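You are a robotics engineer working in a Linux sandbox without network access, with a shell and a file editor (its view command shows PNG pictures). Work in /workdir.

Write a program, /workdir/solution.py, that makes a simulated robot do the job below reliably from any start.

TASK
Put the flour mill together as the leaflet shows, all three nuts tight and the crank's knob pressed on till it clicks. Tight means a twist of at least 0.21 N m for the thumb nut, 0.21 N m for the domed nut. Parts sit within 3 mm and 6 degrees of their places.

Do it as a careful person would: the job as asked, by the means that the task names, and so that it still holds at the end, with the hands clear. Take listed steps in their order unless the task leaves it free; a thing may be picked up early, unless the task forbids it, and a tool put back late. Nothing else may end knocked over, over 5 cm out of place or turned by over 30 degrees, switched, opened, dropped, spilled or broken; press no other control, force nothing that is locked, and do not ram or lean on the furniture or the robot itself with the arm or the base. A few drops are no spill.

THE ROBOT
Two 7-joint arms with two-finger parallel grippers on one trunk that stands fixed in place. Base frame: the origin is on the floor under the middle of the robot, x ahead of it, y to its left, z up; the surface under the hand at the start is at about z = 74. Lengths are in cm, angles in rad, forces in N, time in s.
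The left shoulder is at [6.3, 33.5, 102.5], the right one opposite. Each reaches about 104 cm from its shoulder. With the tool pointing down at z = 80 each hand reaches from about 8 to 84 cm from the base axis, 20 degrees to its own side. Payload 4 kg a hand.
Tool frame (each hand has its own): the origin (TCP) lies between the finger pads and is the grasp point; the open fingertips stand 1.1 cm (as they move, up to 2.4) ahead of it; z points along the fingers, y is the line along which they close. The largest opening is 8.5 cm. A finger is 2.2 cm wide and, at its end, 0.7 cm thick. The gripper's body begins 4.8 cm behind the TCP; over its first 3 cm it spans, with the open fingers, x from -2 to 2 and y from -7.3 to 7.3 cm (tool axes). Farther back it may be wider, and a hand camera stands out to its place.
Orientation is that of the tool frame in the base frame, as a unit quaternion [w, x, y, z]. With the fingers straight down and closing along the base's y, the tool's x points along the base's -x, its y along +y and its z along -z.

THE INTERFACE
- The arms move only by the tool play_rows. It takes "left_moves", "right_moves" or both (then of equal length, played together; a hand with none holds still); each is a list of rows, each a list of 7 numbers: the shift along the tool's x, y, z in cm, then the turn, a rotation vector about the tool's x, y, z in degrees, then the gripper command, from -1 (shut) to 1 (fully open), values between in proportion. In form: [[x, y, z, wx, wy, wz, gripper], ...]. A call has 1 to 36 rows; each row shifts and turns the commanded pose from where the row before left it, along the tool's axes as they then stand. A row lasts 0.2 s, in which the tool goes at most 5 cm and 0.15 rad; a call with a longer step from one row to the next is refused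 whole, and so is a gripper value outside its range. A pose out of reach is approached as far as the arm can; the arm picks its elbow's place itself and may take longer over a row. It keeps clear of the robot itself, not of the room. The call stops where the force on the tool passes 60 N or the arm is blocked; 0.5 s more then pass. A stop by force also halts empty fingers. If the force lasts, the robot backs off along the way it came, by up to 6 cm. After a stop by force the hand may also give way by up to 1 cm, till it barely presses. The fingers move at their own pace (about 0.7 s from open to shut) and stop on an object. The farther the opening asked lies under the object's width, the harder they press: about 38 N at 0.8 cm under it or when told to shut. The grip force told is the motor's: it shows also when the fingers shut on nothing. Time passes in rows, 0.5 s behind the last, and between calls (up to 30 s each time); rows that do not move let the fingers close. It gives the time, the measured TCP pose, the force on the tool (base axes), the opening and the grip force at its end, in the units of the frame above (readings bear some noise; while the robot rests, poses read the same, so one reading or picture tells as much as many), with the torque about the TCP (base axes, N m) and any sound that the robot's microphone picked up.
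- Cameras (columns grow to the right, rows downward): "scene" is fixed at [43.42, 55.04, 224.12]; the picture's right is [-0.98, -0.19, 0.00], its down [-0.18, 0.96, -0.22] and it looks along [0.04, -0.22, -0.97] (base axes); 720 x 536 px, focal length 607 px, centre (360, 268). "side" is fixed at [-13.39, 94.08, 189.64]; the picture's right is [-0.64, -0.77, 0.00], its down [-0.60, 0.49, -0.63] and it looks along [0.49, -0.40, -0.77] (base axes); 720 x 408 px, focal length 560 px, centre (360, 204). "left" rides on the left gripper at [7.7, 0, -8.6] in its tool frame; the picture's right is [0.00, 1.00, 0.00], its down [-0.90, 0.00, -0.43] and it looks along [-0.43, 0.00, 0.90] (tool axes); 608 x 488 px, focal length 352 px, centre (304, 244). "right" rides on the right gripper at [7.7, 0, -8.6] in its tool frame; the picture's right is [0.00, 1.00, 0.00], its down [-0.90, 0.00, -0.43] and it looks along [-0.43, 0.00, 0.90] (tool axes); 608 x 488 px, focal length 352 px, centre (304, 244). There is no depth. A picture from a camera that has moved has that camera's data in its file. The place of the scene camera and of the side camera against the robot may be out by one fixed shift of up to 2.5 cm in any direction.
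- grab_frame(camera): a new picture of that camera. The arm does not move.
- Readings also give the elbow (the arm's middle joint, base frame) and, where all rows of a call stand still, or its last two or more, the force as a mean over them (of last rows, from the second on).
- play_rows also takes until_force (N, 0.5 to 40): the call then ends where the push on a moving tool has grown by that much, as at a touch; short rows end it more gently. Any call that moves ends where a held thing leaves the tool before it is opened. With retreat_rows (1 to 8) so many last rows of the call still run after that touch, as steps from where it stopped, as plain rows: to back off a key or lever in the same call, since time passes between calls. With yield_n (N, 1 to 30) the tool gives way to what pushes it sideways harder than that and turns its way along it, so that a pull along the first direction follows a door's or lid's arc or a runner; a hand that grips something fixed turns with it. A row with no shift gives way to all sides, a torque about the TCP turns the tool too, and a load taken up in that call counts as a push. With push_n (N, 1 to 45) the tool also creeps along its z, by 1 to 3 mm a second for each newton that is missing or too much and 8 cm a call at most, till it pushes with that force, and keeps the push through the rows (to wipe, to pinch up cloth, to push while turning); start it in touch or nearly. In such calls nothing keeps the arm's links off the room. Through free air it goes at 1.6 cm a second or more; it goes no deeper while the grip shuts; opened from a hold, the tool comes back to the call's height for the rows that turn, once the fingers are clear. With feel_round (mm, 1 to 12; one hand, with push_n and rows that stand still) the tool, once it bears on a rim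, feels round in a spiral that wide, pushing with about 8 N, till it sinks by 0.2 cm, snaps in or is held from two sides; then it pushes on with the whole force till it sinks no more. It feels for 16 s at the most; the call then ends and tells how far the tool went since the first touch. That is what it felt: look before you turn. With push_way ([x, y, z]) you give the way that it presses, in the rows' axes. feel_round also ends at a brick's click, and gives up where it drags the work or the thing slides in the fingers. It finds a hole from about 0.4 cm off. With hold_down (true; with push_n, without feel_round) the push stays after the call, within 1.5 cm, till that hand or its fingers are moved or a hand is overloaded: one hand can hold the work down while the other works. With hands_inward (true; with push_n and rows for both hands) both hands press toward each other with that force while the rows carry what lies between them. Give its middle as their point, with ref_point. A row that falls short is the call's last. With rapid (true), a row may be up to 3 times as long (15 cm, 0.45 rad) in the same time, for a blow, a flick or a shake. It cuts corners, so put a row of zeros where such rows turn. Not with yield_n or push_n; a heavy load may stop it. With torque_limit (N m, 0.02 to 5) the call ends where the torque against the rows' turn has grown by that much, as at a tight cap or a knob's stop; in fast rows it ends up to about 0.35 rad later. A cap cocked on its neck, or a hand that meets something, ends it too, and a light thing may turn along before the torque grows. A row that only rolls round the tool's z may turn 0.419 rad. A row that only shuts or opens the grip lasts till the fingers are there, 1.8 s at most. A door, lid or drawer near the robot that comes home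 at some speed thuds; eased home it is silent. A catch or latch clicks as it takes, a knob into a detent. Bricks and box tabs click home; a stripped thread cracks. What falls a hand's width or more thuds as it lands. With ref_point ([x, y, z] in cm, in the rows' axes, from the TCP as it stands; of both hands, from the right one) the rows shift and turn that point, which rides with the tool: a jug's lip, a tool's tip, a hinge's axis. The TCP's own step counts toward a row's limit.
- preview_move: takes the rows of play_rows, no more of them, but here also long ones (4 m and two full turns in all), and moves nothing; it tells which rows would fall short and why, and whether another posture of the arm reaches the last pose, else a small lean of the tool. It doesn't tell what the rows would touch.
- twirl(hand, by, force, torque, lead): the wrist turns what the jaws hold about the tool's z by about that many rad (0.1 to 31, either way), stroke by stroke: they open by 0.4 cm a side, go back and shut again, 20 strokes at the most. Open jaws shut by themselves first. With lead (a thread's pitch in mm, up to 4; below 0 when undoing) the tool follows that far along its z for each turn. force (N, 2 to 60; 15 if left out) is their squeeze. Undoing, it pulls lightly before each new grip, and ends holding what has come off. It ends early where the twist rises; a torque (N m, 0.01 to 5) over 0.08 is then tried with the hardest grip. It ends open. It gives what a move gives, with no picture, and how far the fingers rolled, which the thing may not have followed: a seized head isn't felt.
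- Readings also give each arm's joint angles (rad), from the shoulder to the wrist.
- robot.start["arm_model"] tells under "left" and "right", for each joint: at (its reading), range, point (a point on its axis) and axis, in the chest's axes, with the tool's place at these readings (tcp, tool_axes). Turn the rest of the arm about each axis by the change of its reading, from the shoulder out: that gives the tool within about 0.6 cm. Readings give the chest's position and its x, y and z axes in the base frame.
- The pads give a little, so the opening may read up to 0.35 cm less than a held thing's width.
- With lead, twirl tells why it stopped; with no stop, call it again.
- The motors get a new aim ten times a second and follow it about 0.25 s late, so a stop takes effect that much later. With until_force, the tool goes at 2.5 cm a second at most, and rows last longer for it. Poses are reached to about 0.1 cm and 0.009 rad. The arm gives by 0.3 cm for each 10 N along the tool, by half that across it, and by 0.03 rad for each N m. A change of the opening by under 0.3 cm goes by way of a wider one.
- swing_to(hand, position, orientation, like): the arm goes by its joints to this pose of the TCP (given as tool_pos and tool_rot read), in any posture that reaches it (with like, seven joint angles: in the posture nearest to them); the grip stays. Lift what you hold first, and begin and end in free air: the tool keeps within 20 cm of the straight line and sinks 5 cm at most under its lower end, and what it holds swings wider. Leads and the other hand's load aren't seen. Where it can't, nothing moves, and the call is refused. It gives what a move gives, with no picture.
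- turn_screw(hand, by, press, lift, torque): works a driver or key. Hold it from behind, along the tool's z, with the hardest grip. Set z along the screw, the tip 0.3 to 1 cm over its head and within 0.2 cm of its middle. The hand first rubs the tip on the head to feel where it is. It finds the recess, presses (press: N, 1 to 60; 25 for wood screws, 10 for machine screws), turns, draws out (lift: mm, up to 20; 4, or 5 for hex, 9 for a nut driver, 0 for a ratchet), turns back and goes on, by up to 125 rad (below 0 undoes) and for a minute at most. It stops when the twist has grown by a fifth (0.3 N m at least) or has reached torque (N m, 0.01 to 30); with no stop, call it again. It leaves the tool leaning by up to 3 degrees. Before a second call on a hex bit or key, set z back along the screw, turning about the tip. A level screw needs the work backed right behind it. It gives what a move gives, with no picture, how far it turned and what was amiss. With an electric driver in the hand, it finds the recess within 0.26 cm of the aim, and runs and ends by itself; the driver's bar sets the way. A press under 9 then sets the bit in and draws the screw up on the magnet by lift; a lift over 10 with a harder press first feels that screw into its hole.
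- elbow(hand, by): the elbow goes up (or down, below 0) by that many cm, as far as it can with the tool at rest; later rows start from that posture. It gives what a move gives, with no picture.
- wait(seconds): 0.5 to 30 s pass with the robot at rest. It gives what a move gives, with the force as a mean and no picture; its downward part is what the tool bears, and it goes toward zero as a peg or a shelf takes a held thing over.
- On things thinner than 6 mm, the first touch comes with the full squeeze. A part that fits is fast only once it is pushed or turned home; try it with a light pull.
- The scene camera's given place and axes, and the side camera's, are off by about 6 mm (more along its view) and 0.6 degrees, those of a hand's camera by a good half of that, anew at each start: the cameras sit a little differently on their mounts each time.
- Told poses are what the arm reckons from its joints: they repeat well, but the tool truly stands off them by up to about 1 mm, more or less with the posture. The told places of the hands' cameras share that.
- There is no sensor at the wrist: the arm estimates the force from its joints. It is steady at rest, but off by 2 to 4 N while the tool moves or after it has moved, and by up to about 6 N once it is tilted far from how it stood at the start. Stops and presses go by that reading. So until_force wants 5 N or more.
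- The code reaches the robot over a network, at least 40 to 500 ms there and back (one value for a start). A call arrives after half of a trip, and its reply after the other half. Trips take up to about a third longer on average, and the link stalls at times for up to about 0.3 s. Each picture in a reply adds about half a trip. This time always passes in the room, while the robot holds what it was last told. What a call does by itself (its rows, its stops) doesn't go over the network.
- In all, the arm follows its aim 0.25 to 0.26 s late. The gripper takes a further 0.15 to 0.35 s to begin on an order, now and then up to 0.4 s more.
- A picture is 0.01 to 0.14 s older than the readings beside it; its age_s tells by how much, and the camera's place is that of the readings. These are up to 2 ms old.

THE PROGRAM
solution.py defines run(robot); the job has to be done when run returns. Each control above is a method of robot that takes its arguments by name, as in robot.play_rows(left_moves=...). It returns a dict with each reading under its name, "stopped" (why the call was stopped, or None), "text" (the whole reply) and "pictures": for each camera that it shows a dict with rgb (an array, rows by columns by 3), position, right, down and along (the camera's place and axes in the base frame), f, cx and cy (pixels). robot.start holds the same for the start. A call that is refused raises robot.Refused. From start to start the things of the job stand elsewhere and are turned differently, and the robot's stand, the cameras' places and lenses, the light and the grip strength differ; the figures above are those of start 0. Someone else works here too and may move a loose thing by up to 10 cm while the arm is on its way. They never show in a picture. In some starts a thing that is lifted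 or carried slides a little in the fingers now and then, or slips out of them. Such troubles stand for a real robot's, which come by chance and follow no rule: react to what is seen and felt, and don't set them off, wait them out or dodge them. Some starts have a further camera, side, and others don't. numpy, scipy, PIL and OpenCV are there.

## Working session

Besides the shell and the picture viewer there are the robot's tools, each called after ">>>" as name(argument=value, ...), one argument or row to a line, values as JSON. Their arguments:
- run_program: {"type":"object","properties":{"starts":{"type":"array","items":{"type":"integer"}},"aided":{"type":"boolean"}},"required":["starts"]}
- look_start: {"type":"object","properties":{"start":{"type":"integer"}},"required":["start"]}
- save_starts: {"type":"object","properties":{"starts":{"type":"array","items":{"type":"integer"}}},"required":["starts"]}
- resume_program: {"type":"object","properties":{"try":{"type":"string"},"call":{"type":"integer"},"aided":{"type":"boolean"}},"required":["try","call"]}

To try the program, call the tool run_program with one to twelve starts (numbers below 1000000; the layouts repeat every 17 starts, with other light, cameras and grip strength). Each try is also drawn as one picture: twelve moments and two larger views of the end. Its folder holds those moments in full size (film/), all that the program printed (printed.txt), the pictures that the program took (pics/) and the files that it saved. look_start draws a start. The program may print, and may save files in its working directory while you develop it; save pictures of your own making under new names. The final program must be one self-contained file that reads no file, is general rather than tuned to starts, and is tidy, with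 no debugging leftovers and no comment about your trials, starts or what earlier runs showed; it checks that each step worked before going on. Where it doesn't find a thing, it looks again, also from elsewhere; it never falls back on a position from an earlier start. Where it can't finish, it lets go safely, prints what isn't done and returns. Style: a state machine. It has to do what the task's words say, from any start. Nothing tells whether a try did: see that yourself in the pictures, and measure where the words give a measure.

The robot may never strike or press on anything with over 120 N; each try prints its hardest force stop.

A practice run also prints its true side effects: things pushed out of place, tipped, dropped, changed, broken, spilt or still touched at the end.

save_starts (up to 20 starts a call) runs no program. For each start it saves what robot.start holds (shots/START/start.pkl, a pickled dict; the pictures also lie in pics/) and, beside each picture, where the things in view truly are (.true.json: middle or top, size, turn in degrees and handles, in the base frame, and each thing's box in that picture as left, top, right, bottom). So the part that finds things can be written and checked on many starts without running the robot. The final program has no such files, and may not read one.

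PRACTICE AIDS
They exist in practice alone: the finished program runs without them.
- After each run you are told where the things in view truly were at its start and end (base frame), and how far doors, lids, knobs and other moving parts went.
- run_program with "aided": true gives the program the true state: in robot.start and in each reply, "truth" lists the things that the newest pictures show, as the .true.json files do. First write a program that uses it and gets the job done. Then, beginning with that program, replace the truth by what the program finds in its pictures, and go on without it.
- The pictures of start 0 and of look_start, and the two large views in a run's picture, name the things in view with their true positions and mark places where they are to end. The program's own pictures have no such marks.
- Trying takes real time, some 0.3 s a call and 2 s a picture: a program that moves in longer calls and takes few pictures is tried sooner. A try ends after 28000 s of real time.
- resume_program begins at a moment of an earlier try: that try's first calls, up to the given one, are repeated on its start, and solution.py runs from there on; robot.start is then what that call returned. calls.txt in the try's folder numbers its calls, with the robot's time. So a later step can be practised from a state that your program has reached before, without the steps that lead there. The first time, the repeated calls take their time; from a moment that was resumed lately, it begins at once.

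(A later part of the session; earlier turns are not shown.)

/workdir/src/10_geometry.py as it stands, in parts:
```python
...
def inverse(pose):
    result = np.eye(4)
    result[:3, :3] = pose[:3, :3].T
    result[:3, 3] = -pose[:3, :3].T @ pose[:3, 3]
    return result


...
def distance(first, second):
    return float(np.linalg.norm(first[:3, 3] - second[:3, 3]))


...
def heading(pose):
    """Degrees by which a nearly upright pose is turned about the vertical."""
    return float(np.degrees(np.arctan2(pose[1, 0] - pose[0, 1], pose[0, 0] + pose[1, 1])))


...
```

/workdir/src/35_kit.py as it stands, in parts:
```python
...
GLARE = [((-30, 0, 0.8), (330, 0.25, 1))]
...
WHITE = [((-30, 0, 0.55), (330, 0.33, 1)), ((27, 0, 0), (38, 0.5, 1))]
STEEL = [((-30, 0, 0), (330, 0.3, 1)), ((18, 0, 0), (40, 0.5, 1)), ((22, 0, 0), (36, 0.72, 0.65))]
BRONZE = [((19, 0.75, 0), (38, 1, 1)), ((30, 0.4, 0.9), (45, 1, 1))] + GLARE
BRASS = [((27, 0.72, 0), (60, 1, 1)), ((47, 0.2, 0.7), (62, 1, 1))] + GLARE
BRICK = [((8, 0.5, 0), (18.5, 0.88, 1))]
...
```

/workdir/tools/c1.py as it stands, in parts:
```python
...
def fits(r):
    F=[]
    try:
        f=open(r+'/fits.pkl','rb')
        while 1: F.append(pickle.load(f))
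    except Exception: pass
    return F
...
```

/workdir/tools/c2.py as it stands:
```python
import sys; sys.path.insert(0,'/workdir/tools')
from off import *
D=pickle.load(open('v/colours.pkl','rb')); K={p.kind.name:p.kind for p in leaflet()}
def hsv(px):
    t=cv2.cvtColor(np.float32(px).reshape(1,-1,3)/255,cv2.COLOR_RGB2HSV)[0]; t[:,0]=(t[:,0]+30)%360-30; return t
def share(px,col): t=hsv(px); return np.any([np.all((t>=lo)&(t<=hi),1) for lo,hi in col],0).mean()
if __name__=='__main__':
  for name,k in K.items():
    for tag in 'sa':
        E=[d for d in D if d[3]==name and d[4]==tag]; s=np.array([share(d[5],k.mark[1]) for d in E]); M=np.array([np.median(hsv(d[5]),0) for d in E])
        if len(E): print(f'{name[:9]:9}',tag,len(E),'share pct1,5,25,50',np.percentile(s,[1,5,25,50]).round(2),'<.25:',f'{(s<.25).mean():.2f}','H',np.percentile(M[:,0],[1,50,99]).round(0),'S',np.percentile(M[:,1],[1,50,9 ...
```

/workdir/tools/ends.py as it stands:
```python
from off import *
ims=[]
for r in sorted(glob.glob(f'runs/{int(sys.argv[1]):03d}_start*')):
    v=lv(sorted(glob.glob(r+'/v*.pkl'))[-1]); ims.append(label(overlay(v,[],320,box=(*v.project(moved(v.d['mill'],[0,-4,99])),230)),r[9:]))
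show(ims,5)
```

```bash
cd /workdir && cat src/10_geometry.py; cat tools/c4.py; cat tools/c1.py; cat tools/find2.py
```

```text
# ---------------------------------------------------------------- poses and solids

def shift(x=0.0, y=0.0, z=0.0):
    pose = np.eye(4)
    pose[:3, 3] = x, y, z
    return pose


def twist(rotation_vector):
    pose = np.eye(4)
    pose[:3, :3] = cv2.Rodrigues(np.array(rotation_vector, float))[0]
    return pose


def turn(axis, degrees):
    return twist(np.eye(3)['xyz'.index(axis)] * np.radians(degrees))


def inverse(pose):
    result = np.eye(4)
    result[:3, :3] = pose[:3, :3].T
    result[:3, 3] = -pose[:3, :3].T @ pose[:3, 3]
    return result


def moved(pose, points):
    """The points carried by a pose, or by each of a stack of poses."""
    return np.asarray(points) @ np.swapaxes(pose[..., :3, :3], -1, -2) + (
        pose[:3, 3] if pose.ndim == 2 else pose[..., None, :3, 3])


def placed(pose, position):
    """The pose with its origin put at a position."""
    result = pose.copy()
    result[:3, 3] = position
    return result


def unit(vectors):
    vectors = np.asarray(vectors, float)
    return vectors / (np.linalg.norm(vectors, axis=-1, keepdims=True) + 1e-12)


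def rotation_between(first, second):
    """The rotation vector from one pose to another, in the axes of the first."""
    return Rotation.from_matrix(first[:3, :3].T @ second[:3, :3]).as_rotvec()


def distance(first, second):
    return float(np.linalg.norm(first[:3, 3] - second[:3, 3]))


def angle(first, second):
    """Degrees between two directions."""
    return float(np.degrees(np.arccos(np.clip(unit(first) @ unit(second), -1, 1))))


def heading(pose):
    """Degrees by which a nearly upright pose is turned about the vertical."""
    return float(np.degrees(np.arctan2(pose[1, 0] - pose[0, 1], pose[0, 0] + pose[1, 1])))


def wrapped(degrees, period=360.0):
    return (degrees + period / 2) % period - period / 2


def thinned(values, count):
    return values[np.linspace(0, len(values), min(count, len(values)), False).astype(int)]


def line(first, second):
    """Points every 1.5 cm or less from one point to another."""
    return np.linspace(first, second, 2 + int(np.linalg.norm(second - first) / 1.5))


def blend(first, second, share):
    position = first[:3, 3] + share * (second[:3, 3] - first[:3, 3])
    return placed(first @ twist(share * rotation_between(first, second)), position)


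UP = np.array([0.0, 0.0, 1.0])


def aim(yaw, lean):
    """A tool pointing down and leant toward the heading yaw, its camera on top."""
    return turn('z', yaw) @ turn('x', 180) @ turn('y', lean)


class Solid:
    """A box, or a cylinder along z, given by its pose and half sizes."""

    def __init__(self, pose, half, is_round=False):
        self.pose, self.half, self.is_round = pose, np.array(half, float), is_round
        self.bulk = float(np.linalg.norm(half))

    def at(self, pose):
        return Solid(pose @ self.pose, self.half, self.is_round)

    def gap(self, points):
        """Signed distances from points to the surface."""
        x, y, z = np.moveaxis((points - self.pose[:3, 3]) @ self.pose[:3, :3], -1, 0)
        over = [np.abs(z) - self.half[2]]
        if self.is_round:
            over.append(np.hypot(x, y) - self.half[0])
        else:
            over += [np.abs(x) - self.half[0], np.abs(y) - self.half[1]]
        over = np.array(over)
        return np.sqrt((np.maximum(over, 0) ** 2).sum(0)) + np.minimum(over.max(0), 0)

    def hides(self, points, eye):
        """Which of the points lie behind this solid as seen from the eye."""
        start = (points - self.pose[:3, 3]) @ self.pose[:3, :3]
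        ray = (eye - points) @ self.pose[:3, :3] + 1e-9
        half = self.half
        one, other = (-half - start) / ray, (half - start) / ray
        enter, leave = np.minimum(one, other), np.maximum(one, other)
        if self.is_round:
            square = (ray[:, :2] ** 2).sum(1)
            middle = -(start[:, :2] * ray[:, :2]).sum(1) / square
            spread = middle ** 2 - ((start[:, :2] ** 2).sum(1) - half[0] ** 2) / square
            spread = np.sign(spread) * np.sqrt(np.abs(spread))
            enter[:, :2], leave[:, :2] = (middle - spread)[:, None], (middle + spread)[:, None]
        return np.maximum(enter.max(1), 0) < np.minimum(leave.min(1), 1)


def box(x0, x1, y0, y1, z0, z1):
    low, high = np.array([x0, y0, z0], float), np.array([x1, y1, z1], float)
    return Solid(shift(*(low + high) / 2), np.abs(high - low) / 2)


def post(radius, z0, z1, x=0.0, y=0.0):
    return Solid(shift(x, y, (z0 + z1) / 2), [radius, radius, (z1 - z0) / 2], True)


def clearance(solids, points, radii=0.0, enough=6.0):
    """The least gap, at most `enough`, between the solids and each set of balls."""
    flat = points.reshape(-1, 3)
    reach = enough + np.max(radii)
    low, high = flat.min(0, initial=1e9) - reach, flat.max(0, initial=-1e9) + reach
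    least = np.full(points.shape[:-2], float(enough))
    for solid in solids:
        extent, centre = np.abs(solid.pose[:3, :3]) @ solid.half, solid.pose[:3, 3]
        if np.all(centre + extent > low) and np.all(centre - extent < high):
            least = np.minimum(least, (solid.gap(points) - radii).min(-1))
    return least
from c2 import *
for name in ('bearing','thumb nut','bush','domed nut','spindle','lower millstone','drawer'):
    E=[d for d in D if d[3]==name and share(d[5],K[name].mark[1])<(.6 if name=='drawer' else .3 if name in('spindle','bearing') else .42)]
    if not E: continue
    P=np.vstack([hsv(d[5]) for d in E]); col=K[name].mark[1]; P=P[~np.any([np.all((P>=lo)&(P<=hi),1) for lo,hi in col],0)]
    print(name,len(E),'starts',len({d[0] for d in E}),'missed px pct 10,30,50,70,90: H',np.percentile(P[:,0],[10,30,50,70,90]).round(0),'S',np.percentile(P[:,1],[10,30,50,70,90]).round(2),'V',np.percentile(P[:,2],[10,30,50,70,90]).round(2))
    for d in E[::max(1,len(E)//6)][:6]: print('     ',d[0],d[1],d[4],np.median(hsv(d[5]),0).round(2),round(share(d[5],col),2))
names=['bearing','thumb nut','bush','domed nut','feed worm','knob','lower millstone','upper millstone']
for a in names: print(f'{a[:9]:9} colour on',*[f"{b[:5]} {np.percentile([share(d[5],K[a].colour) for d in D if d[3]==b],[50,90]).round(1)}" for b in names])
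import sys; sys.path.insert(0,'/workdir/tools')
from off import *
def fits(r):
    F=[]
    try:
        f=open(r+'/fits.pkl','rb')
        while 1: F.append(pickle.load(f))
    except Exception: pass
    return F
if __name__=='__main__':
  D=[]
  for r in sorted(glob.glob('runs/01[2-9]_start*')):
    S=sorted(glob.glob(r+'/s0*.pkl'))
    if not S: continue
    s=pickle.load(open(S[0],'rb')); parts=leaflet()
    for p,q in zip(parts,s['poses']): p.pose=q
    base=[box(-6.3,6.3,-9.7,9.7,BOARD,DECK-.1).at(s['mill']),LEAFLET.at(s['tray'])]
    tray=moved(s['tray'],np.array([(x,y,BOARD) for x in np.arange(-20,6,1.) for y in np.arange(-42,43,1.) if abs(y)>11 or x<-10]))
    def add(v,n,kind,pose,sol,tag):
        pts=moved(pose,kind.mark[0]); sh=v.shows(pts,sol)
        if sh.mean()<.5: return
        im=cv2.blur(v.rgb,(3,3)); px=sample(im,v.project(pts[sh])[None])[0]; t=tray[v.shows(tray,sol)]
        D.append((r[5:],n,v.d['tag'][0],kind.name,tag,px,np.median(sample(im,v.project(t)[None])[0],0) if len(t)>30 else None))
    for n in range(1,21):
        v=lv(f'{r}/v{n:03d}.pkl')
        if 'survey' not in v.d['tag']: break
        v.pose=v.told@s['corr'][v.d['tag'][0]=='r']
        for p in parts:
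            if p.pose is not None and np.linalg.norm((p.centre-v.eye)[:2])<1.0*(v.eye[2]-76): add(v,n,p.kind,p.pose,base+[x for q in parts if q is not p for x in q.solids],'s')
    last={}
    for x in fits(r):
        if x[1]=='approach' and x[2]=='measure' and x[6]>.45: last[x[0]]=x
    for n,x in last.items(): add(lv(f'{r}/v{n:03d}.pkl'),n,globals()[x[3]],x[5],base,'a')
  pickle.dump(D,open('v/colours.pkl','wb'))
# finder test on the survey views of a run dir:  find2.py RUN STARTS
import sys; sys.path.insert(0,'/workdir/tools')
from off import *
import time,resource,types,os
def survey_of(d):
    V=[]
    for f in sorted(glob.glob(d+'/v*.pkl')):
        v=lv(f)
        if not v.d['tag'].endswith('survey'): break
        V.append(v)
    b=Bench.__new__(Bench); b.parts=leaflet(); b.held=b.part=None; b.unseen=[]
    b.hands=[types.SimpleNamespace(),types.SimpleNamespace()]
    b.tray=b.mill=V[-1].d['mill']
    views=[[v for v in V if v.d['tag'][0]==h] for h in 'lr']
    b.calibrate(views)
    return b,views[0]+views[1]
def report(b,s):
    T=truth(s); o=''
    for p in b.parts:
        if p.pose is None: o+=f' [{p.kind.name} MISSING]'; continue
        c=p.centre; tilt=angle(p.pose[:3,2],UP)
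        t=min([t for t in T if p.kind.name in t['name']],key=lambda t:np.linalg.norm(t['centre']-c),default=None)
        if t and (np.linalg.norm(t['centre']-c)>.35 or abs(tilt-t['tilt'])>4): o+=f" [{p.kind.name} {(c-t['centre']).round(1)} {tilt:.0f}/{t['tilt']}]"
        if not t: o+=f' {p.kind.name}({tilt:.0f})'
    return o
if __name__=='__main__':
  for s in map(int,sys.argv[2:]):
    d=glob.glob(f'/workdir/runs/{sys.argv[1]}_start{s}')[0]
    b,V=survey_of(d); t0=time.time(); b.identify(V,b.parts)
    print(s,f'{time.time()-t0:.0f}s',resource.getrusage(0).ru_maxrss//1024,'MB',report(b,s),flush=True)
```

```bash
cd /workdir && export OMP_NUM_THREADS=1 OPENBLAS_NUM_THREADS=1; python tools/ends.py 15 && echo ok
```

```text
ok
```

View /workdir/v/a.png

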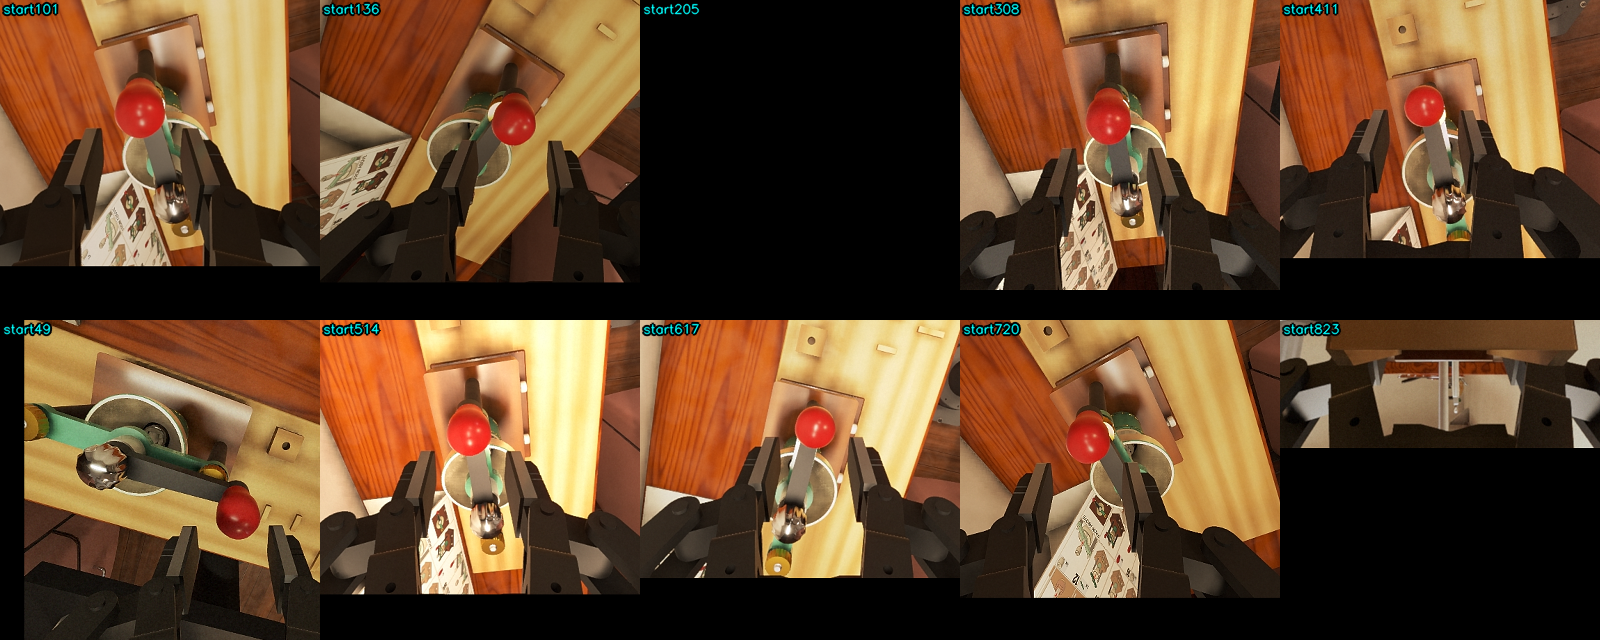

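```bash
cd /workdir && export OMP_NUM_THREADS=1 OPENBLAS_NUM_THREADS=1; cat > tools/c5.py <<'E'
from c2 import *
names=['bearing','thumb nut','bush','domed nut','feed worm','knob','lower millstone','upper millstone','drawer']
def rep(label,col,own):
    E=[d for d in D if d[3]==own]; s=np.array([share(d[5],col) for d in E])
    print(f'{label:8} own pct1,5,25',np.percentile(s,[1,5,25]).round(2),'|',*[f"{b[:5]} {np.percentile([share(d[5],col) for d in D if d[3]==b],[50,90,99]).round(1)}" for b in names if b!=own])
rep('BRICK0',BRICK,'lower millstone')
for h,s in ((22,.5),(25,.5),(25,.55),(27,.55)): rep(f'B{h},{s}',[((6,.5,0),(18.5,.88,1)),((18,s,.3),(h,.8,1))],'lower millstone')
rep('BRONZE0',BRONZE,'bearing')
rep('BRONZE1',[((19, 0.75, 0), (38, 1, 1)), ((28, 0.4, 0.65), (45, 1, 1))] + GLARE,'bearing')
rep('BRASS0',BRASS,'thumb nut')
rep('BRASS1',[((23, 0.9, 0), (60, 1, 1)),((27, 0.72, 0), (60, 1, 1)), ((40, 0.4, 0.6), (62, 1, 1)), ((47, 0.2, 0.7), (62, 1, 1))] + GLARE,'thumb nut')
rep('STEEL0',STEEL,'domed nut')
rep('WHITE0',WHITE,'drawer')
rep('WHITE0',WHITE,'bush')
rep('WHITE1',[((-30, 0, 0.5), (330, 0.38, 1)), ((27, 0, 0), (42, 0.5, 1))],'drawer')
E
python tools/c5.py
```

```text
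BRICK0   own pct1,5,25 [0.16 0.73 0.93] | beari [0. 0. 0.] thumb [0. 0. 0.] bush [0. 0. 0.] domed [0.  0.  0.1] feed  [0. 0. 0.] knob [0.1 0.2 0.3] upper [0.  0.  0.1] drawe [0. 0. 0.]
B22,0.5  own pct1,5,25 [0.74 0.92 0.99] | beari [0.  0.  0.1] thumb [0. 0. 0.] bush [0. 0. 0.] domed [0.  0.1 0.2] feed  [0.  0.  0.2] knob [0.2 0.3 0.5] upper [0.  0.  0.1] drawe [0. 0. 0.]
B25,0.5  own pct1,5,25 [0.87 0.94 0.99] | beari [0.  0.1 0.2] thumb [0.  0.  0.2] bush [0.  0.  0.1] domed [0.1 0.2 0.4] feed  [0.  0.1 0.2] knob [0.2 0.3 0.5] upper [0.  0.  0.1] drawe [0. 0. 0.]
B25,0.55 own pct1,5,25 [0.82 0.93 0.98] | beari [0.  0.1 0.2] thumb [0.  0.  0.2] bush [0. 0. 0.] domed [0.  0.2 0.3] feed  [0.  0.  0.2] knob [0.2 0.3 0.5] upper [0.  0.  0.1] drawe [0. 0. 0.]
B27,0.55 own pct1,5,25 [0.82 0.93 0.98] | beari [0.  0.1 0.3] thumb [0.  0.  0.3] bush [0.  0.  0.1] domed [0.1 0.2 0.4] feed  [0.  0.1 0.2] knob [0.2 0.3 0.5] upper [0.  0.  0.1] drawe [0. 0. 0.]
BRONZE0  own pct1,5,25 [0.08 0.14 0.5 ] | thumb [0.7 1.  1. ] bush [0.4 0.8 0.9] domed [0.1 0.2 0.3] feed  [0.1 0.6 0.9] knob [0. 0. 0.] lower [0. 0. 0.] upper [0. 0. 0.] drawe [0.8 1.  1. ]
BRONZE1  own pct1,5,25 [0.25 0.61 0.82] | thumb [0.9 1.  1. ] bush [0.6 0.8 0.9] domed [0.2 0.3 0.5] feed  [0.3 0.6 0.9] knob [0. 0. 0.] lower [0. 0. 0.] upper [0. 0. 0.] drawe [0.8 1.  1. ]
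BRASS0   own pct1,5,25 [0.18 0.47 0.78] | beari [0.2 0.7 0.9] bush [0.4 0.8 0.9] domed [0.  0.1 0.2] feed  [0.1 0.6 0.9] knob [0. 0. 0.] lower [0. 0. 0.] upper [0. 0. 0.] drawe [0.8 1.  1. ]
BRASS1   own pct1,5,25 [0.26 0.59 0.86] | beari [0.4 0.8 0.9] bush [0.4 0.8 0.9] domed [0.  0.1 0.2] feed  [0.1 0.6 0.9] knob [0. 0. 0.] lower [0. 0. 0.] upper [0. 0. 0.] drawe [0.8 1.  1. ]
STEEL0   own pct1,5,25 [0.42 0.55 0.76] | beari [0.  0.4 0.9] thumb [0.  0.9 1. ] bush [1. 1. 1.] feed  [1. 1. 1.] knob [0. 0. 0.] lower [0.  0.  0.1] upper [1. 1. 1.] drawe [1. 1. 1.]
WHITE0   own pct1,5,25 [0.67 0.83 1.  ] | beari [0.  0.3 0.9] thumb [0.  0.9 1. ] bush [0.9 1.  1. ] domed [0.6 0.7 0.9] feed  [0.8 0.9 1. ] knob [0.  0.  0.1] lower [0. 0. 0.] upper [0.8 1.  1. ]
WHITE0   own pct1,5,25 [0.52 0.62 0.78] | beari [0.  0.3 0.9] thumb [0.  0.9 1. ] domed [0.6 0.7 0.9] feed  [0.8 0.9 1. ] knob [0.  0.  0.1] lower [0. 0. 0.] upper [0.8 1.  1. ] drawe [1. 1. 1.]
WHITE1   own pct1,5,25 [0.83 1.   1.  ] | beari [0.  0.4 0.9] thumb [0.  0.9 1. ] bush [0.9 1.  1. ] domed [0.6 0.7 0.9] feed  [0.8 0.9 1. ] knob [0.  0.  0.1] lower [0. 0. 0.] upper [0.9 1.  1. ]
```

```bash
cd /workdir && cat tools/lg.sh; cat tools/ed.py; grep -n "^[A-Z!]\|move " runs/015_start823/log.txt | cut -c1-170 | head -60
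```

```text
#!/bin/bash
# lg.sh RUN START PATTERN AFTER [nth]  : log excerpt
awk -v p="$3" -v a="$4" -v k="${5:-1}" '$0~p{c++; if(c==k){n=a+1}} n>0{print; n--}' /workdir/runs/$(printf %03d $1)_start$2/log.txt | sed -E "s/\{'until_force': ([0-9]+)(.0)?\}/u\1/; s/ +/ /g; s/\[ /[/g; s/ \]/]/g; s/play_/p/; s/-0\. /0 /g; s/0\. /0 /g; s/inspect_load/load/" | cut -c1-${W:-170}
def edit(f,*pairs):
    s=open(f).read()
    for a,b in pairs:
        assert a in s,(f,a)
        s=s.replace(a,b)
    open(f,'w').write(s)
def between(f,a,b,new):
    s=open(f).read(); i=s.index(a); j=s.index(b,i+1) if b else len(s)
    open(f,'w').write(s[:i]+new+s[j:])
1:SURVEY  cpu 1 
78:CHOOSE  cpu 43 {'wswing_to': 92, 'wgrab_frame': 20}
79:APPROACH drawer cpu 47 
87:    move left cost 1.9 fam (0, 0, 0, 1.15) w 5.6 spin 0 open 7.8 -> None
88:PICK drawer cpu 47 
96:CARRY drawer cpu 49 
99:!! SETBACK carry drawer the left arm stopped short
100:RECOVER drawer cpu 49 
102:SEARCH drawer cpu 49 
114:CHOOSE drawer cpu 52 {'wswing_to': 137, 'wgrab_frame': 25, 'wplay_rows': 16}
115:APPROACH drawer cpu 56 
122:    move left cost 1.7 fam (0, 0, 0, 1.15) w 5.6 spin 0 open 7.8 -> None
123:PICK drawer cpu 56 
129:!! SETBACK pick drawer the left hand stopped short
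130:RECOVER drawer cpu 56 
132:SEARCH drawer cpu 56 
193:CHOOSE drawer cpu 97 {'wswing_to': 227, 'wgrab_frame': 48, 'wplay_rows': 35}
194:APPROACH drawer cpu 100 
202:    move left cost 2.6 fam (0, 180, 0, 1.15) w 5.6 spin 0 open 7.8 -> None
203:PICK drawer cpu 101 
211:CARRY drawer cpu 102 
227:INSERT drawer cpu 104 
234:RELEASE drawer cpu 106 
237:SHUT drawer cpu 106 
244:CHECK drawer cpu 106 
251:!! SETBACK check drawer it is not in its place
252:RECOVER drawer cpu 107 
254:SEARCH drawer cpu 107 
277:SHUT drawer cpu 108 
285:CHECK drawer cpu 108 
292:!! SETBACK check drawer it is not in its place
293:RECOVER drawer cpu 109 
295:SEARCH drawer cpu 109 
319:SHUT drawer cpu 111 
327:CHECK drawer cpu 111 
334:!! SETBACK check drawer it is not in its place
335:RECOVER drawer cpu 112 
337:SEARCH drawer cpu 112 
422:CHOOSE drawer cpu 288 {'wswing_to': 482, 'wgrab_frame': 80, 'wplay_rows': 159}
423:APPROACH drawer cpu 291 
432:    move left cost 4.2 fam (0, 0, 0, 1.15) w 5.6 spin 0 open 6.4 -> None
433:PICK drawer cpu 292 
441:CARRY drawer cpu 293 
457:INSERT drawer cpu 295 
474:!! SETBACK insert drawer it does not go on
475:RECOVER drawer cpu 298 
477:SET_DOWN drawer cpu 298 
489:CHOOSE drawer cpu 300 {'wswing_to': 553, 'wgrab_frame': 86, 'wplay_rows': 265}
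490:APPROACH drawer cpu 302 
498:    move left cost 1.8 fam (0, 0, 0, 1.15) w 5.6 spin 0 open 7.8 -> None
499:PICK drawer cpu 303 
507:CARRY drawer cpu 305 
519:INSERT drawer cpu 307 
546:!! SETBACK insert drawer it does not go on
547:RECOVER drawer cpu 312 
549:CARRY drawer cpu 312 
550:!! SETBACK carry drawer the hand has no room to put it there
551:RECOVER drawer cpu 312 
552:SET_DOWN drawer cpu 312 
562:CHOOSE drawer cpu 314 {'wswing_to': 589, 'wgrab_frame': 93, 'wplay_rows': 384}
```

```bash
cd /workdir && sed -n 211,284p runs/015_start823/log.txt | sed -E "s/ +/ /g" | cut -c1-160
```

```text
CARRY drawer cpu 102 
 #145 328s l swing [-2.62 26.5 90.01] F [-1 2 0] w 5.63 part [-0.32 26.52 87.06] {'head pan, tilt': [0.363, 0.969]}
 #146 329s l swing [-2.58 26.55 97. ] F [-1 2 -1] w 5.63 part [-0.28 26.57 94.04] {'head pan, tilt': [0.363, 0.969]}
 #147 331s l swing [ -2.56 26.52 104.04] F [-1 0 -1] w 5.63 part [ -0.26 26.54 101.09] {'head pan, tilt': [0.363, 0.969]}
 #148 334s l swing [-15.56 4.61 104.05] F [ 0 0 -1] w 5.63 part [-13.28 4.64 101.09] {'head pan, tilt': [0.363, 0.969]}
 #149 336s l swing [-15.56 4.6 96.97] F [-2 1 0] w 5.63 part [-13.28 4.64 94.01] {'head pan, tilt': [0.363, 0.969]}
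 #150 337s l swing [-15.63 4.67 89.94] F [-3 1 1] w 5.63 part [-13.35 4.71 86.98] {'head pan, tilt': [0.363, 0.969]}
 #151 338s l swing [-15.6 4.63 84.13] F [0 0 0] w 5.63 part [-13.32 4.67 81.17] {'head pan, tilt': [0.363, 0.969]}
 look v53 call 152
 fit inspect_load DRAWER sup 0.68 c [-13.31 4.65 82.95] d [0. 0. 0.] rot [0. 0. 0.] yaw 0.0 tilt 0.2
 fit track BODY sup 0.30 c [-1.09 0.05 85.99] d [ 0.02 0.05 -0. ] rot [-0. 0. -0.] yaw -0.0 tilt 0.0
 fit track BODY sup 0.45 c [-0.7 -0.19 85.99] d [ 0.01 -0.02 0. ] rot [ 0. 0. -0.3] yaw -2.1 tilt 0.0
 #153 341s l play_2 [-15.54 4.63 84.28] F [0 1 0] w 5.63 part [-13.25 4.65 81.32] {'head pan, tilt': [0.363, 0.969]}
 #154 344s l play_10 {'until_force': 8} [-15.56 4.64 79.26] F [-2 1 0] w 5.63 part [-13.28 4.68 76.3 ] {'head pan, tilt': [0.363, 0.969]}
 #155 345s l play_2 [-15.07 4.65 79.31] F [0 1 0] w 5.63 part [-12.78 4.69 76.35] {'head pan, tilt': [0.363, 0.969]}
 lead_in [0. 0. 0.15]
INSERT drawer cpu 104 
 #156 350s l play_21 {'until_force': 7.0} [-11.14 4.67 79.28] F [ 0 1 -1] w 5.63 part [-8.85 4.7 76.32] {'head pan, tilt': [0.363, 0.969]}
 #157 352s l play_10 {'until_force': 7.0} [-9.36 4.68 79.26] F [-4 1 2] w 5.63 part [-7.08 4.72 76.3 ] {'head pan, tilt': [0.363, 0.969]}
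 #158 353s l play_1 {'until_force': 7.0} [-9.35 4.68 79.26] F [-4 2 1] w 5.63 part [-7.07 4.72 76.3 ] {'head pan, tilt': [0.363, 0.969]}
 #159 354s l play_1 {'until_force': 7.0} [-9.33 4.68 79.25] F [-4 2 0] w 5.63 part [-7.05 4.72 76.29] {'head pan, tilt': [0.363, 0.969]}
 look v54 call 160
 fit inspect_load DRAWER sup 0.57 c [-7.05 4.71 78.04] d [0. 0. 0.] rot [0. 0. 0.] yaw -1.7 tilt 0.2
RELEASE drawer cpu 106 
 #161 357s l play_1 [-9.18 4.61 79.24] F [-2 0 2] w 6.56 {'head pan, tilt': [0.363, 0.969]}
 #162 360s l play_12 {'until_force': 12} [-9.18 4.56 85.33] F [-1 1 1] w 6.56 {'head pan, tilt': [0.363, 0.969]}
SHUT drawer cpu 106 
 #163 362s l play_1 [-9.16 4.55 85.33] F [0 1 1] w 0.0 {'head pan, tilt': [0.363, 0.969]}
 #164 363s l swing [-15.47 4.64 85.82] F [-1 0 1] w 0.0 {'head pan, tilt': [0.363, 0.969]}
 #165 366s l play_12 {'until_force': 8} [-15.46 4.76 79.79] F [0 1 1] w 0.0 {'head pan, tilt': [0.363, 0.969]}
 #166 370s l play_19 {'until_force': 10} [-9.88 4.66 79.88] F [0 0 1] w 0.0 {'head pan, tilt': [0.363, 0.969]}
 #167 372s l play_11 {'until_force': 7.0} [-9.82 4.59 79.78] F [-1 0 1] w 0.0 TOUCH {'head pan, tilt': [0.363, 0.969]}
 #168 374s l play_6 [-15.47 4.66 85.81] F [-1 2 0] w 0.0 {'head pan, tilt': [0.363, 0.969]}
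CHECK drawer cpu 106 
 look v55 call 169
 fit track BODY sup 0.34 c [-1.17 -0.01 85.99] d [-0.07 -0.01 -0. ] rot [ 0. -0. -0.1] yaw -2.2 tilt 0.0
 fit track BODY sup 0.42 c [-1.45 0.11 85.99] d [-0.04 -0.05 -0. ] rot [ 0. -0. -0.2] yaw -0.6 tilt 0.0
 fit measure DRAWER sup 0.00 c [-2.35 4.7 77.95] d [0. 0. 0.] rot [0. 0. 0.] yaw -2.1 tilt 0.0
 fit measure DRAWER sup 0.00 c [-2.35 4.7 77.95] d [0. 0. 0.] rot [0. 0. 0.] yaw -2.1 tilt 0.0
 likeness 0.00
!! SETBACK check drawer it is not in its place
RECOVER drawer cpu 107 
 #170 376s l play_1 [-15. 4.91 85.78] F [-1 1 -1] w 0.99 {'head pan, tilt': [0.363, 0.969]}
SEARCH drawer cpu 107 
 #171 377s l swing [-14.98 4.95 89.97] F [0 2 0] w 0.99 {'head pan, tilt': [0.363, 0.969]}
 #172 381s l swing [-10.18 10.34 97.05] F [ 0 1 -2] w 0.99 {'head pan, tilt': [0.363, 0.969]}
 #173 382s l play_1 [-10.19 10.34 97.05] F [ 0 1 -2] w 8.51 {'head pan, tilt': [0.363, 0.969]}
 look v56 call 174
 #175 392s l swing [ -2.74 -2.35 104.03] F [-2 2 -1] w 8.51 {'head pan, tilt': [0.363, 0.969]}
 #176 394s l swing [-2.67 -2.37 97.02] F [1 2 0] w 8.51 {'head pan, tilt': [0.363, 0.969]}
 look v57 call 177
 #178 396s l swing [ -2.76 -2.35 104.03] F [ 0 2 -1] w 8.51 {'head pan, tilt': [0.363, 0.969]}
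 #179 400s l swing [-10.78 13.89 104.04] F [ 0 1 -1] w 8.51 {'head pan, tilt': [0.363, 0.969]}
 #180 402s l swing [-10.79 13.86 93.45] F [0 1 2] w 8.51 {'head pan, tilt': [0.363, 0.969]}
 look v58 call 181
 fit track BODY sup 0.68 c [-1.17 0.04 85.99] d [-0.07 0.04 0. ] rot [-0. -0. 0.3] yaw -0.2 tilt 0.0
 fit track BODY sup 0.69 c [-1.18 0.04 85.99] d [0.02 0.05 0. ] rot [ 0. -0. 0.] yaw -0.1 tilt 0.0
 fit find_started DRAWER sup 0.38 c [-2.41 4.69 77.97] d [-0.05 -0.01 0.02] rot [ 0.2 -0.3 0.4] yaw 0.2 tilt 0.3
 fit find_started DRAWER sup 0.12 c [-3.34 4.7 77.95] d [-0.01 -0.02 0. ] rot [ 0.1 -0.2 0.6] yaw 42.4 tilt 0.3
 fit find_started DRAWER sup 0.12 c [-3.4 4.73 77.95] d [ 0.03 0.01 -0. ] rot [ 0.2 -0.4 -1.8] yaw -2.0 tilt 0.4
 fit find_started DRAWER sup 0.11 c [-4.3 4.75 77.94] d [ 0.03 0.03 -0.01] rot [-0.4 0.4 0.7] yaw 21.4 tilt 0.5
 likeness 0.38
 likeness 0.05
 likeness 0.09
 likeness 0.04
 found drawer (array([-2.41, 4.69, 77.97]), 0)
SHUT drawer cpu 108 
 #182 405s l play_1 [-10.61 13.81 93.54] F [-1 1 0] w 0.0 {'head pan, tilt': [0.363, 0.969]}
 #183 408s l swing [-21.46 7.02 86.77] F [-1 1 2] w 0.0 {'head pan, tilt': [0.363, 0.969]}
 #184 411s l swing [-15.45 4.64 85.82] F [0 0 1] w 0.0 {'head pan, tilt': [0.363, 0.969]}
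 #185 414s l play_12 {'until_force': 8} [-15.45 4.66 79.8 ] F [-2 1 -2] w 0.0 {'head pan, tilt': [0.363, 0.969]}
 #186 418s l play_19 {'until_force': 10} [-9.92 4.62 79.82] F [-1 0 0] w 0.0 {'head pan, tilt': [0.363, 0.969]}
 #187 421s l play_11 {'until_force': 7.0} [-9.3 4.62 79.87] F [-1 1 1] w 0.0 TOUCH {'head pan, tilt': [0.363, 0.969]}
 #188 423s l play_6 [-15.4 4.62 85.85] F [1 0 0] w 0.0 {'head pan, tilt': [0.363, 0.969]}
```

```bash
cd /workdir && export OMP_NUM_THREADS=1 OPENBLAS_NUM_THREADS=1; cat > tools/t1.py <<'E'
from c1 import *
A=[]
for r in sorted(glob.glob('runs/01[0-9]_start*')):
    F=[x for x in fits(r) if x[2]=='track']
    for a,b in zip(F[::2],F[1::2]):
        A.append(a[6])
        if b[6]>a[6]+.06 and b[6]>.35: print(r[5:],a[0],a[1],f'near {a[6]:.2f} far {b[6]:.2f} d {distance(a[4],b[5]):.2f} yaw {heading(inverse(a[4])@b[5]):.1f}')
print(len(A),np.percentile(A,[.5,1,5,25,50,75]))
E
python tools/t1.py
```

```text
010_start3 46 carry near 0.43 far 0.61 d 0.40 yaw 0.0
011_start1 26 carry near 0.53 far 0.61 d 0.13 yaw -0.1
011_start3 26 check near 0.58 far 0.66 d 0.14 yaw 0.3
011_start3 33 carry near 0.28 far 0.56 d 0.21 yaw 0.0
011_start3 41 carry near 0.53 far 0.65 d 0.25 yaw 0.1
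011_start3 53 carry near 0.29 far 0.69 d 0.38 yaw 0.1
011_start3 107 check near 0.17 far 0.59 d 0.78 yaw 0.1
011_start4 97 carry near 0.25 far 0.62 d 1.11 yaw -0.0
012_start24 27 carry near 0.47 far 0.65 d 0.13 yaw -0.0
012_start25 70 insert near 0.53 far 0.61 d 0.16 yaw -1.1
012_start25 75 carry near 0.51 far 0.64 d 0.20 yaw 0.9
012_start3 50 carry near 0.29 far 0.38 d 0.07 yaw 0.8
012_start3 126 carry near 0.54 far 0.60 d 0.23 yaw -0.0
012_start3 133 check near 0.43 far 0.86 d 0.25 yaw -0.1
012_start3 136 carry near 0.47 far 0.55 d 0.34 yaw -0.3
012_start3 138 insert near 0.37 far 0.53 d 0.22 yaw 0.3
012_start3 150 insert near 0.70 far 0.80 d 0.14 yaw 0.1
014_start35 138 carry near 0.52 far 0.67 d 0.23 yaw 0.0
014_start38 61 carry near 0.47 far 0.56 d 0.14 yaw 0.2
014_start44 206 carry near 0.67 far 0.76 d 0.24 yaw 0.7
014_start44 212 carry near 0.51 far 0.81 d 0.28 yaw -0.3
014_start44 214 check near 0.63 far 0.73 d 0.43 yaw -0.1
014_start47 30 insert near 0.08 far 0.66 d 0.17 yaw -0.5
014_start48 64 check near 0.53 far 0.65 d 0.13 yaw 0.1
014_start48 72 carry near 0.65 far 0.73 d 0.31 yaw 0.2
015_start136 71 check near 0.68 far 0.81 d 0.11 yaw -0.6
015_start136 79 carry near 0.52 far 0.65 d 0.30 yaw 2.3
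015_start136 80 insert near 0.33 far 0.67 d 0.41 yaw -2.1
015_start136 89 check near 0.63 far 0.70 d 0.25 yaw -1.2
015_start308 66 check near 0.43 far 0.64 d 0.33 yaw -0.2
015_start308 100 carry near 0.43 far 0.59 d 0.19 yaw 0.9
015_start49 24 insert near 0.32 far 0.55 d 0.22 yaw 0.4
015_start49 29 carry near 0.29 far 0.70 d 0.10 yaw 0.5
015_start49 31 check near 0.70 far 0.77 d 0.13 yaw -0.7
015_start49 105 check near 0.66 far 0.73 d 0.17 yaw 0.2
015_start617 26 carry near 0.65 far 0.88 d 0.13 yaw -0.1
015_start617 69 carry near 0.34 far 0.41 d 0.00 yaw -0.1
015_start617 118 carry near 0.57 far 0.78 d 0.32 yaw -0.1
015_start823 53 carry near 0.30 far 0.45 d 0.47 yaw -2.1
015_start823 55 check near 0.34 far 0.42 d 0.37 yaw 1.6
1316 [0.    0.003 0.337 0.67  0.737 0.788]
```

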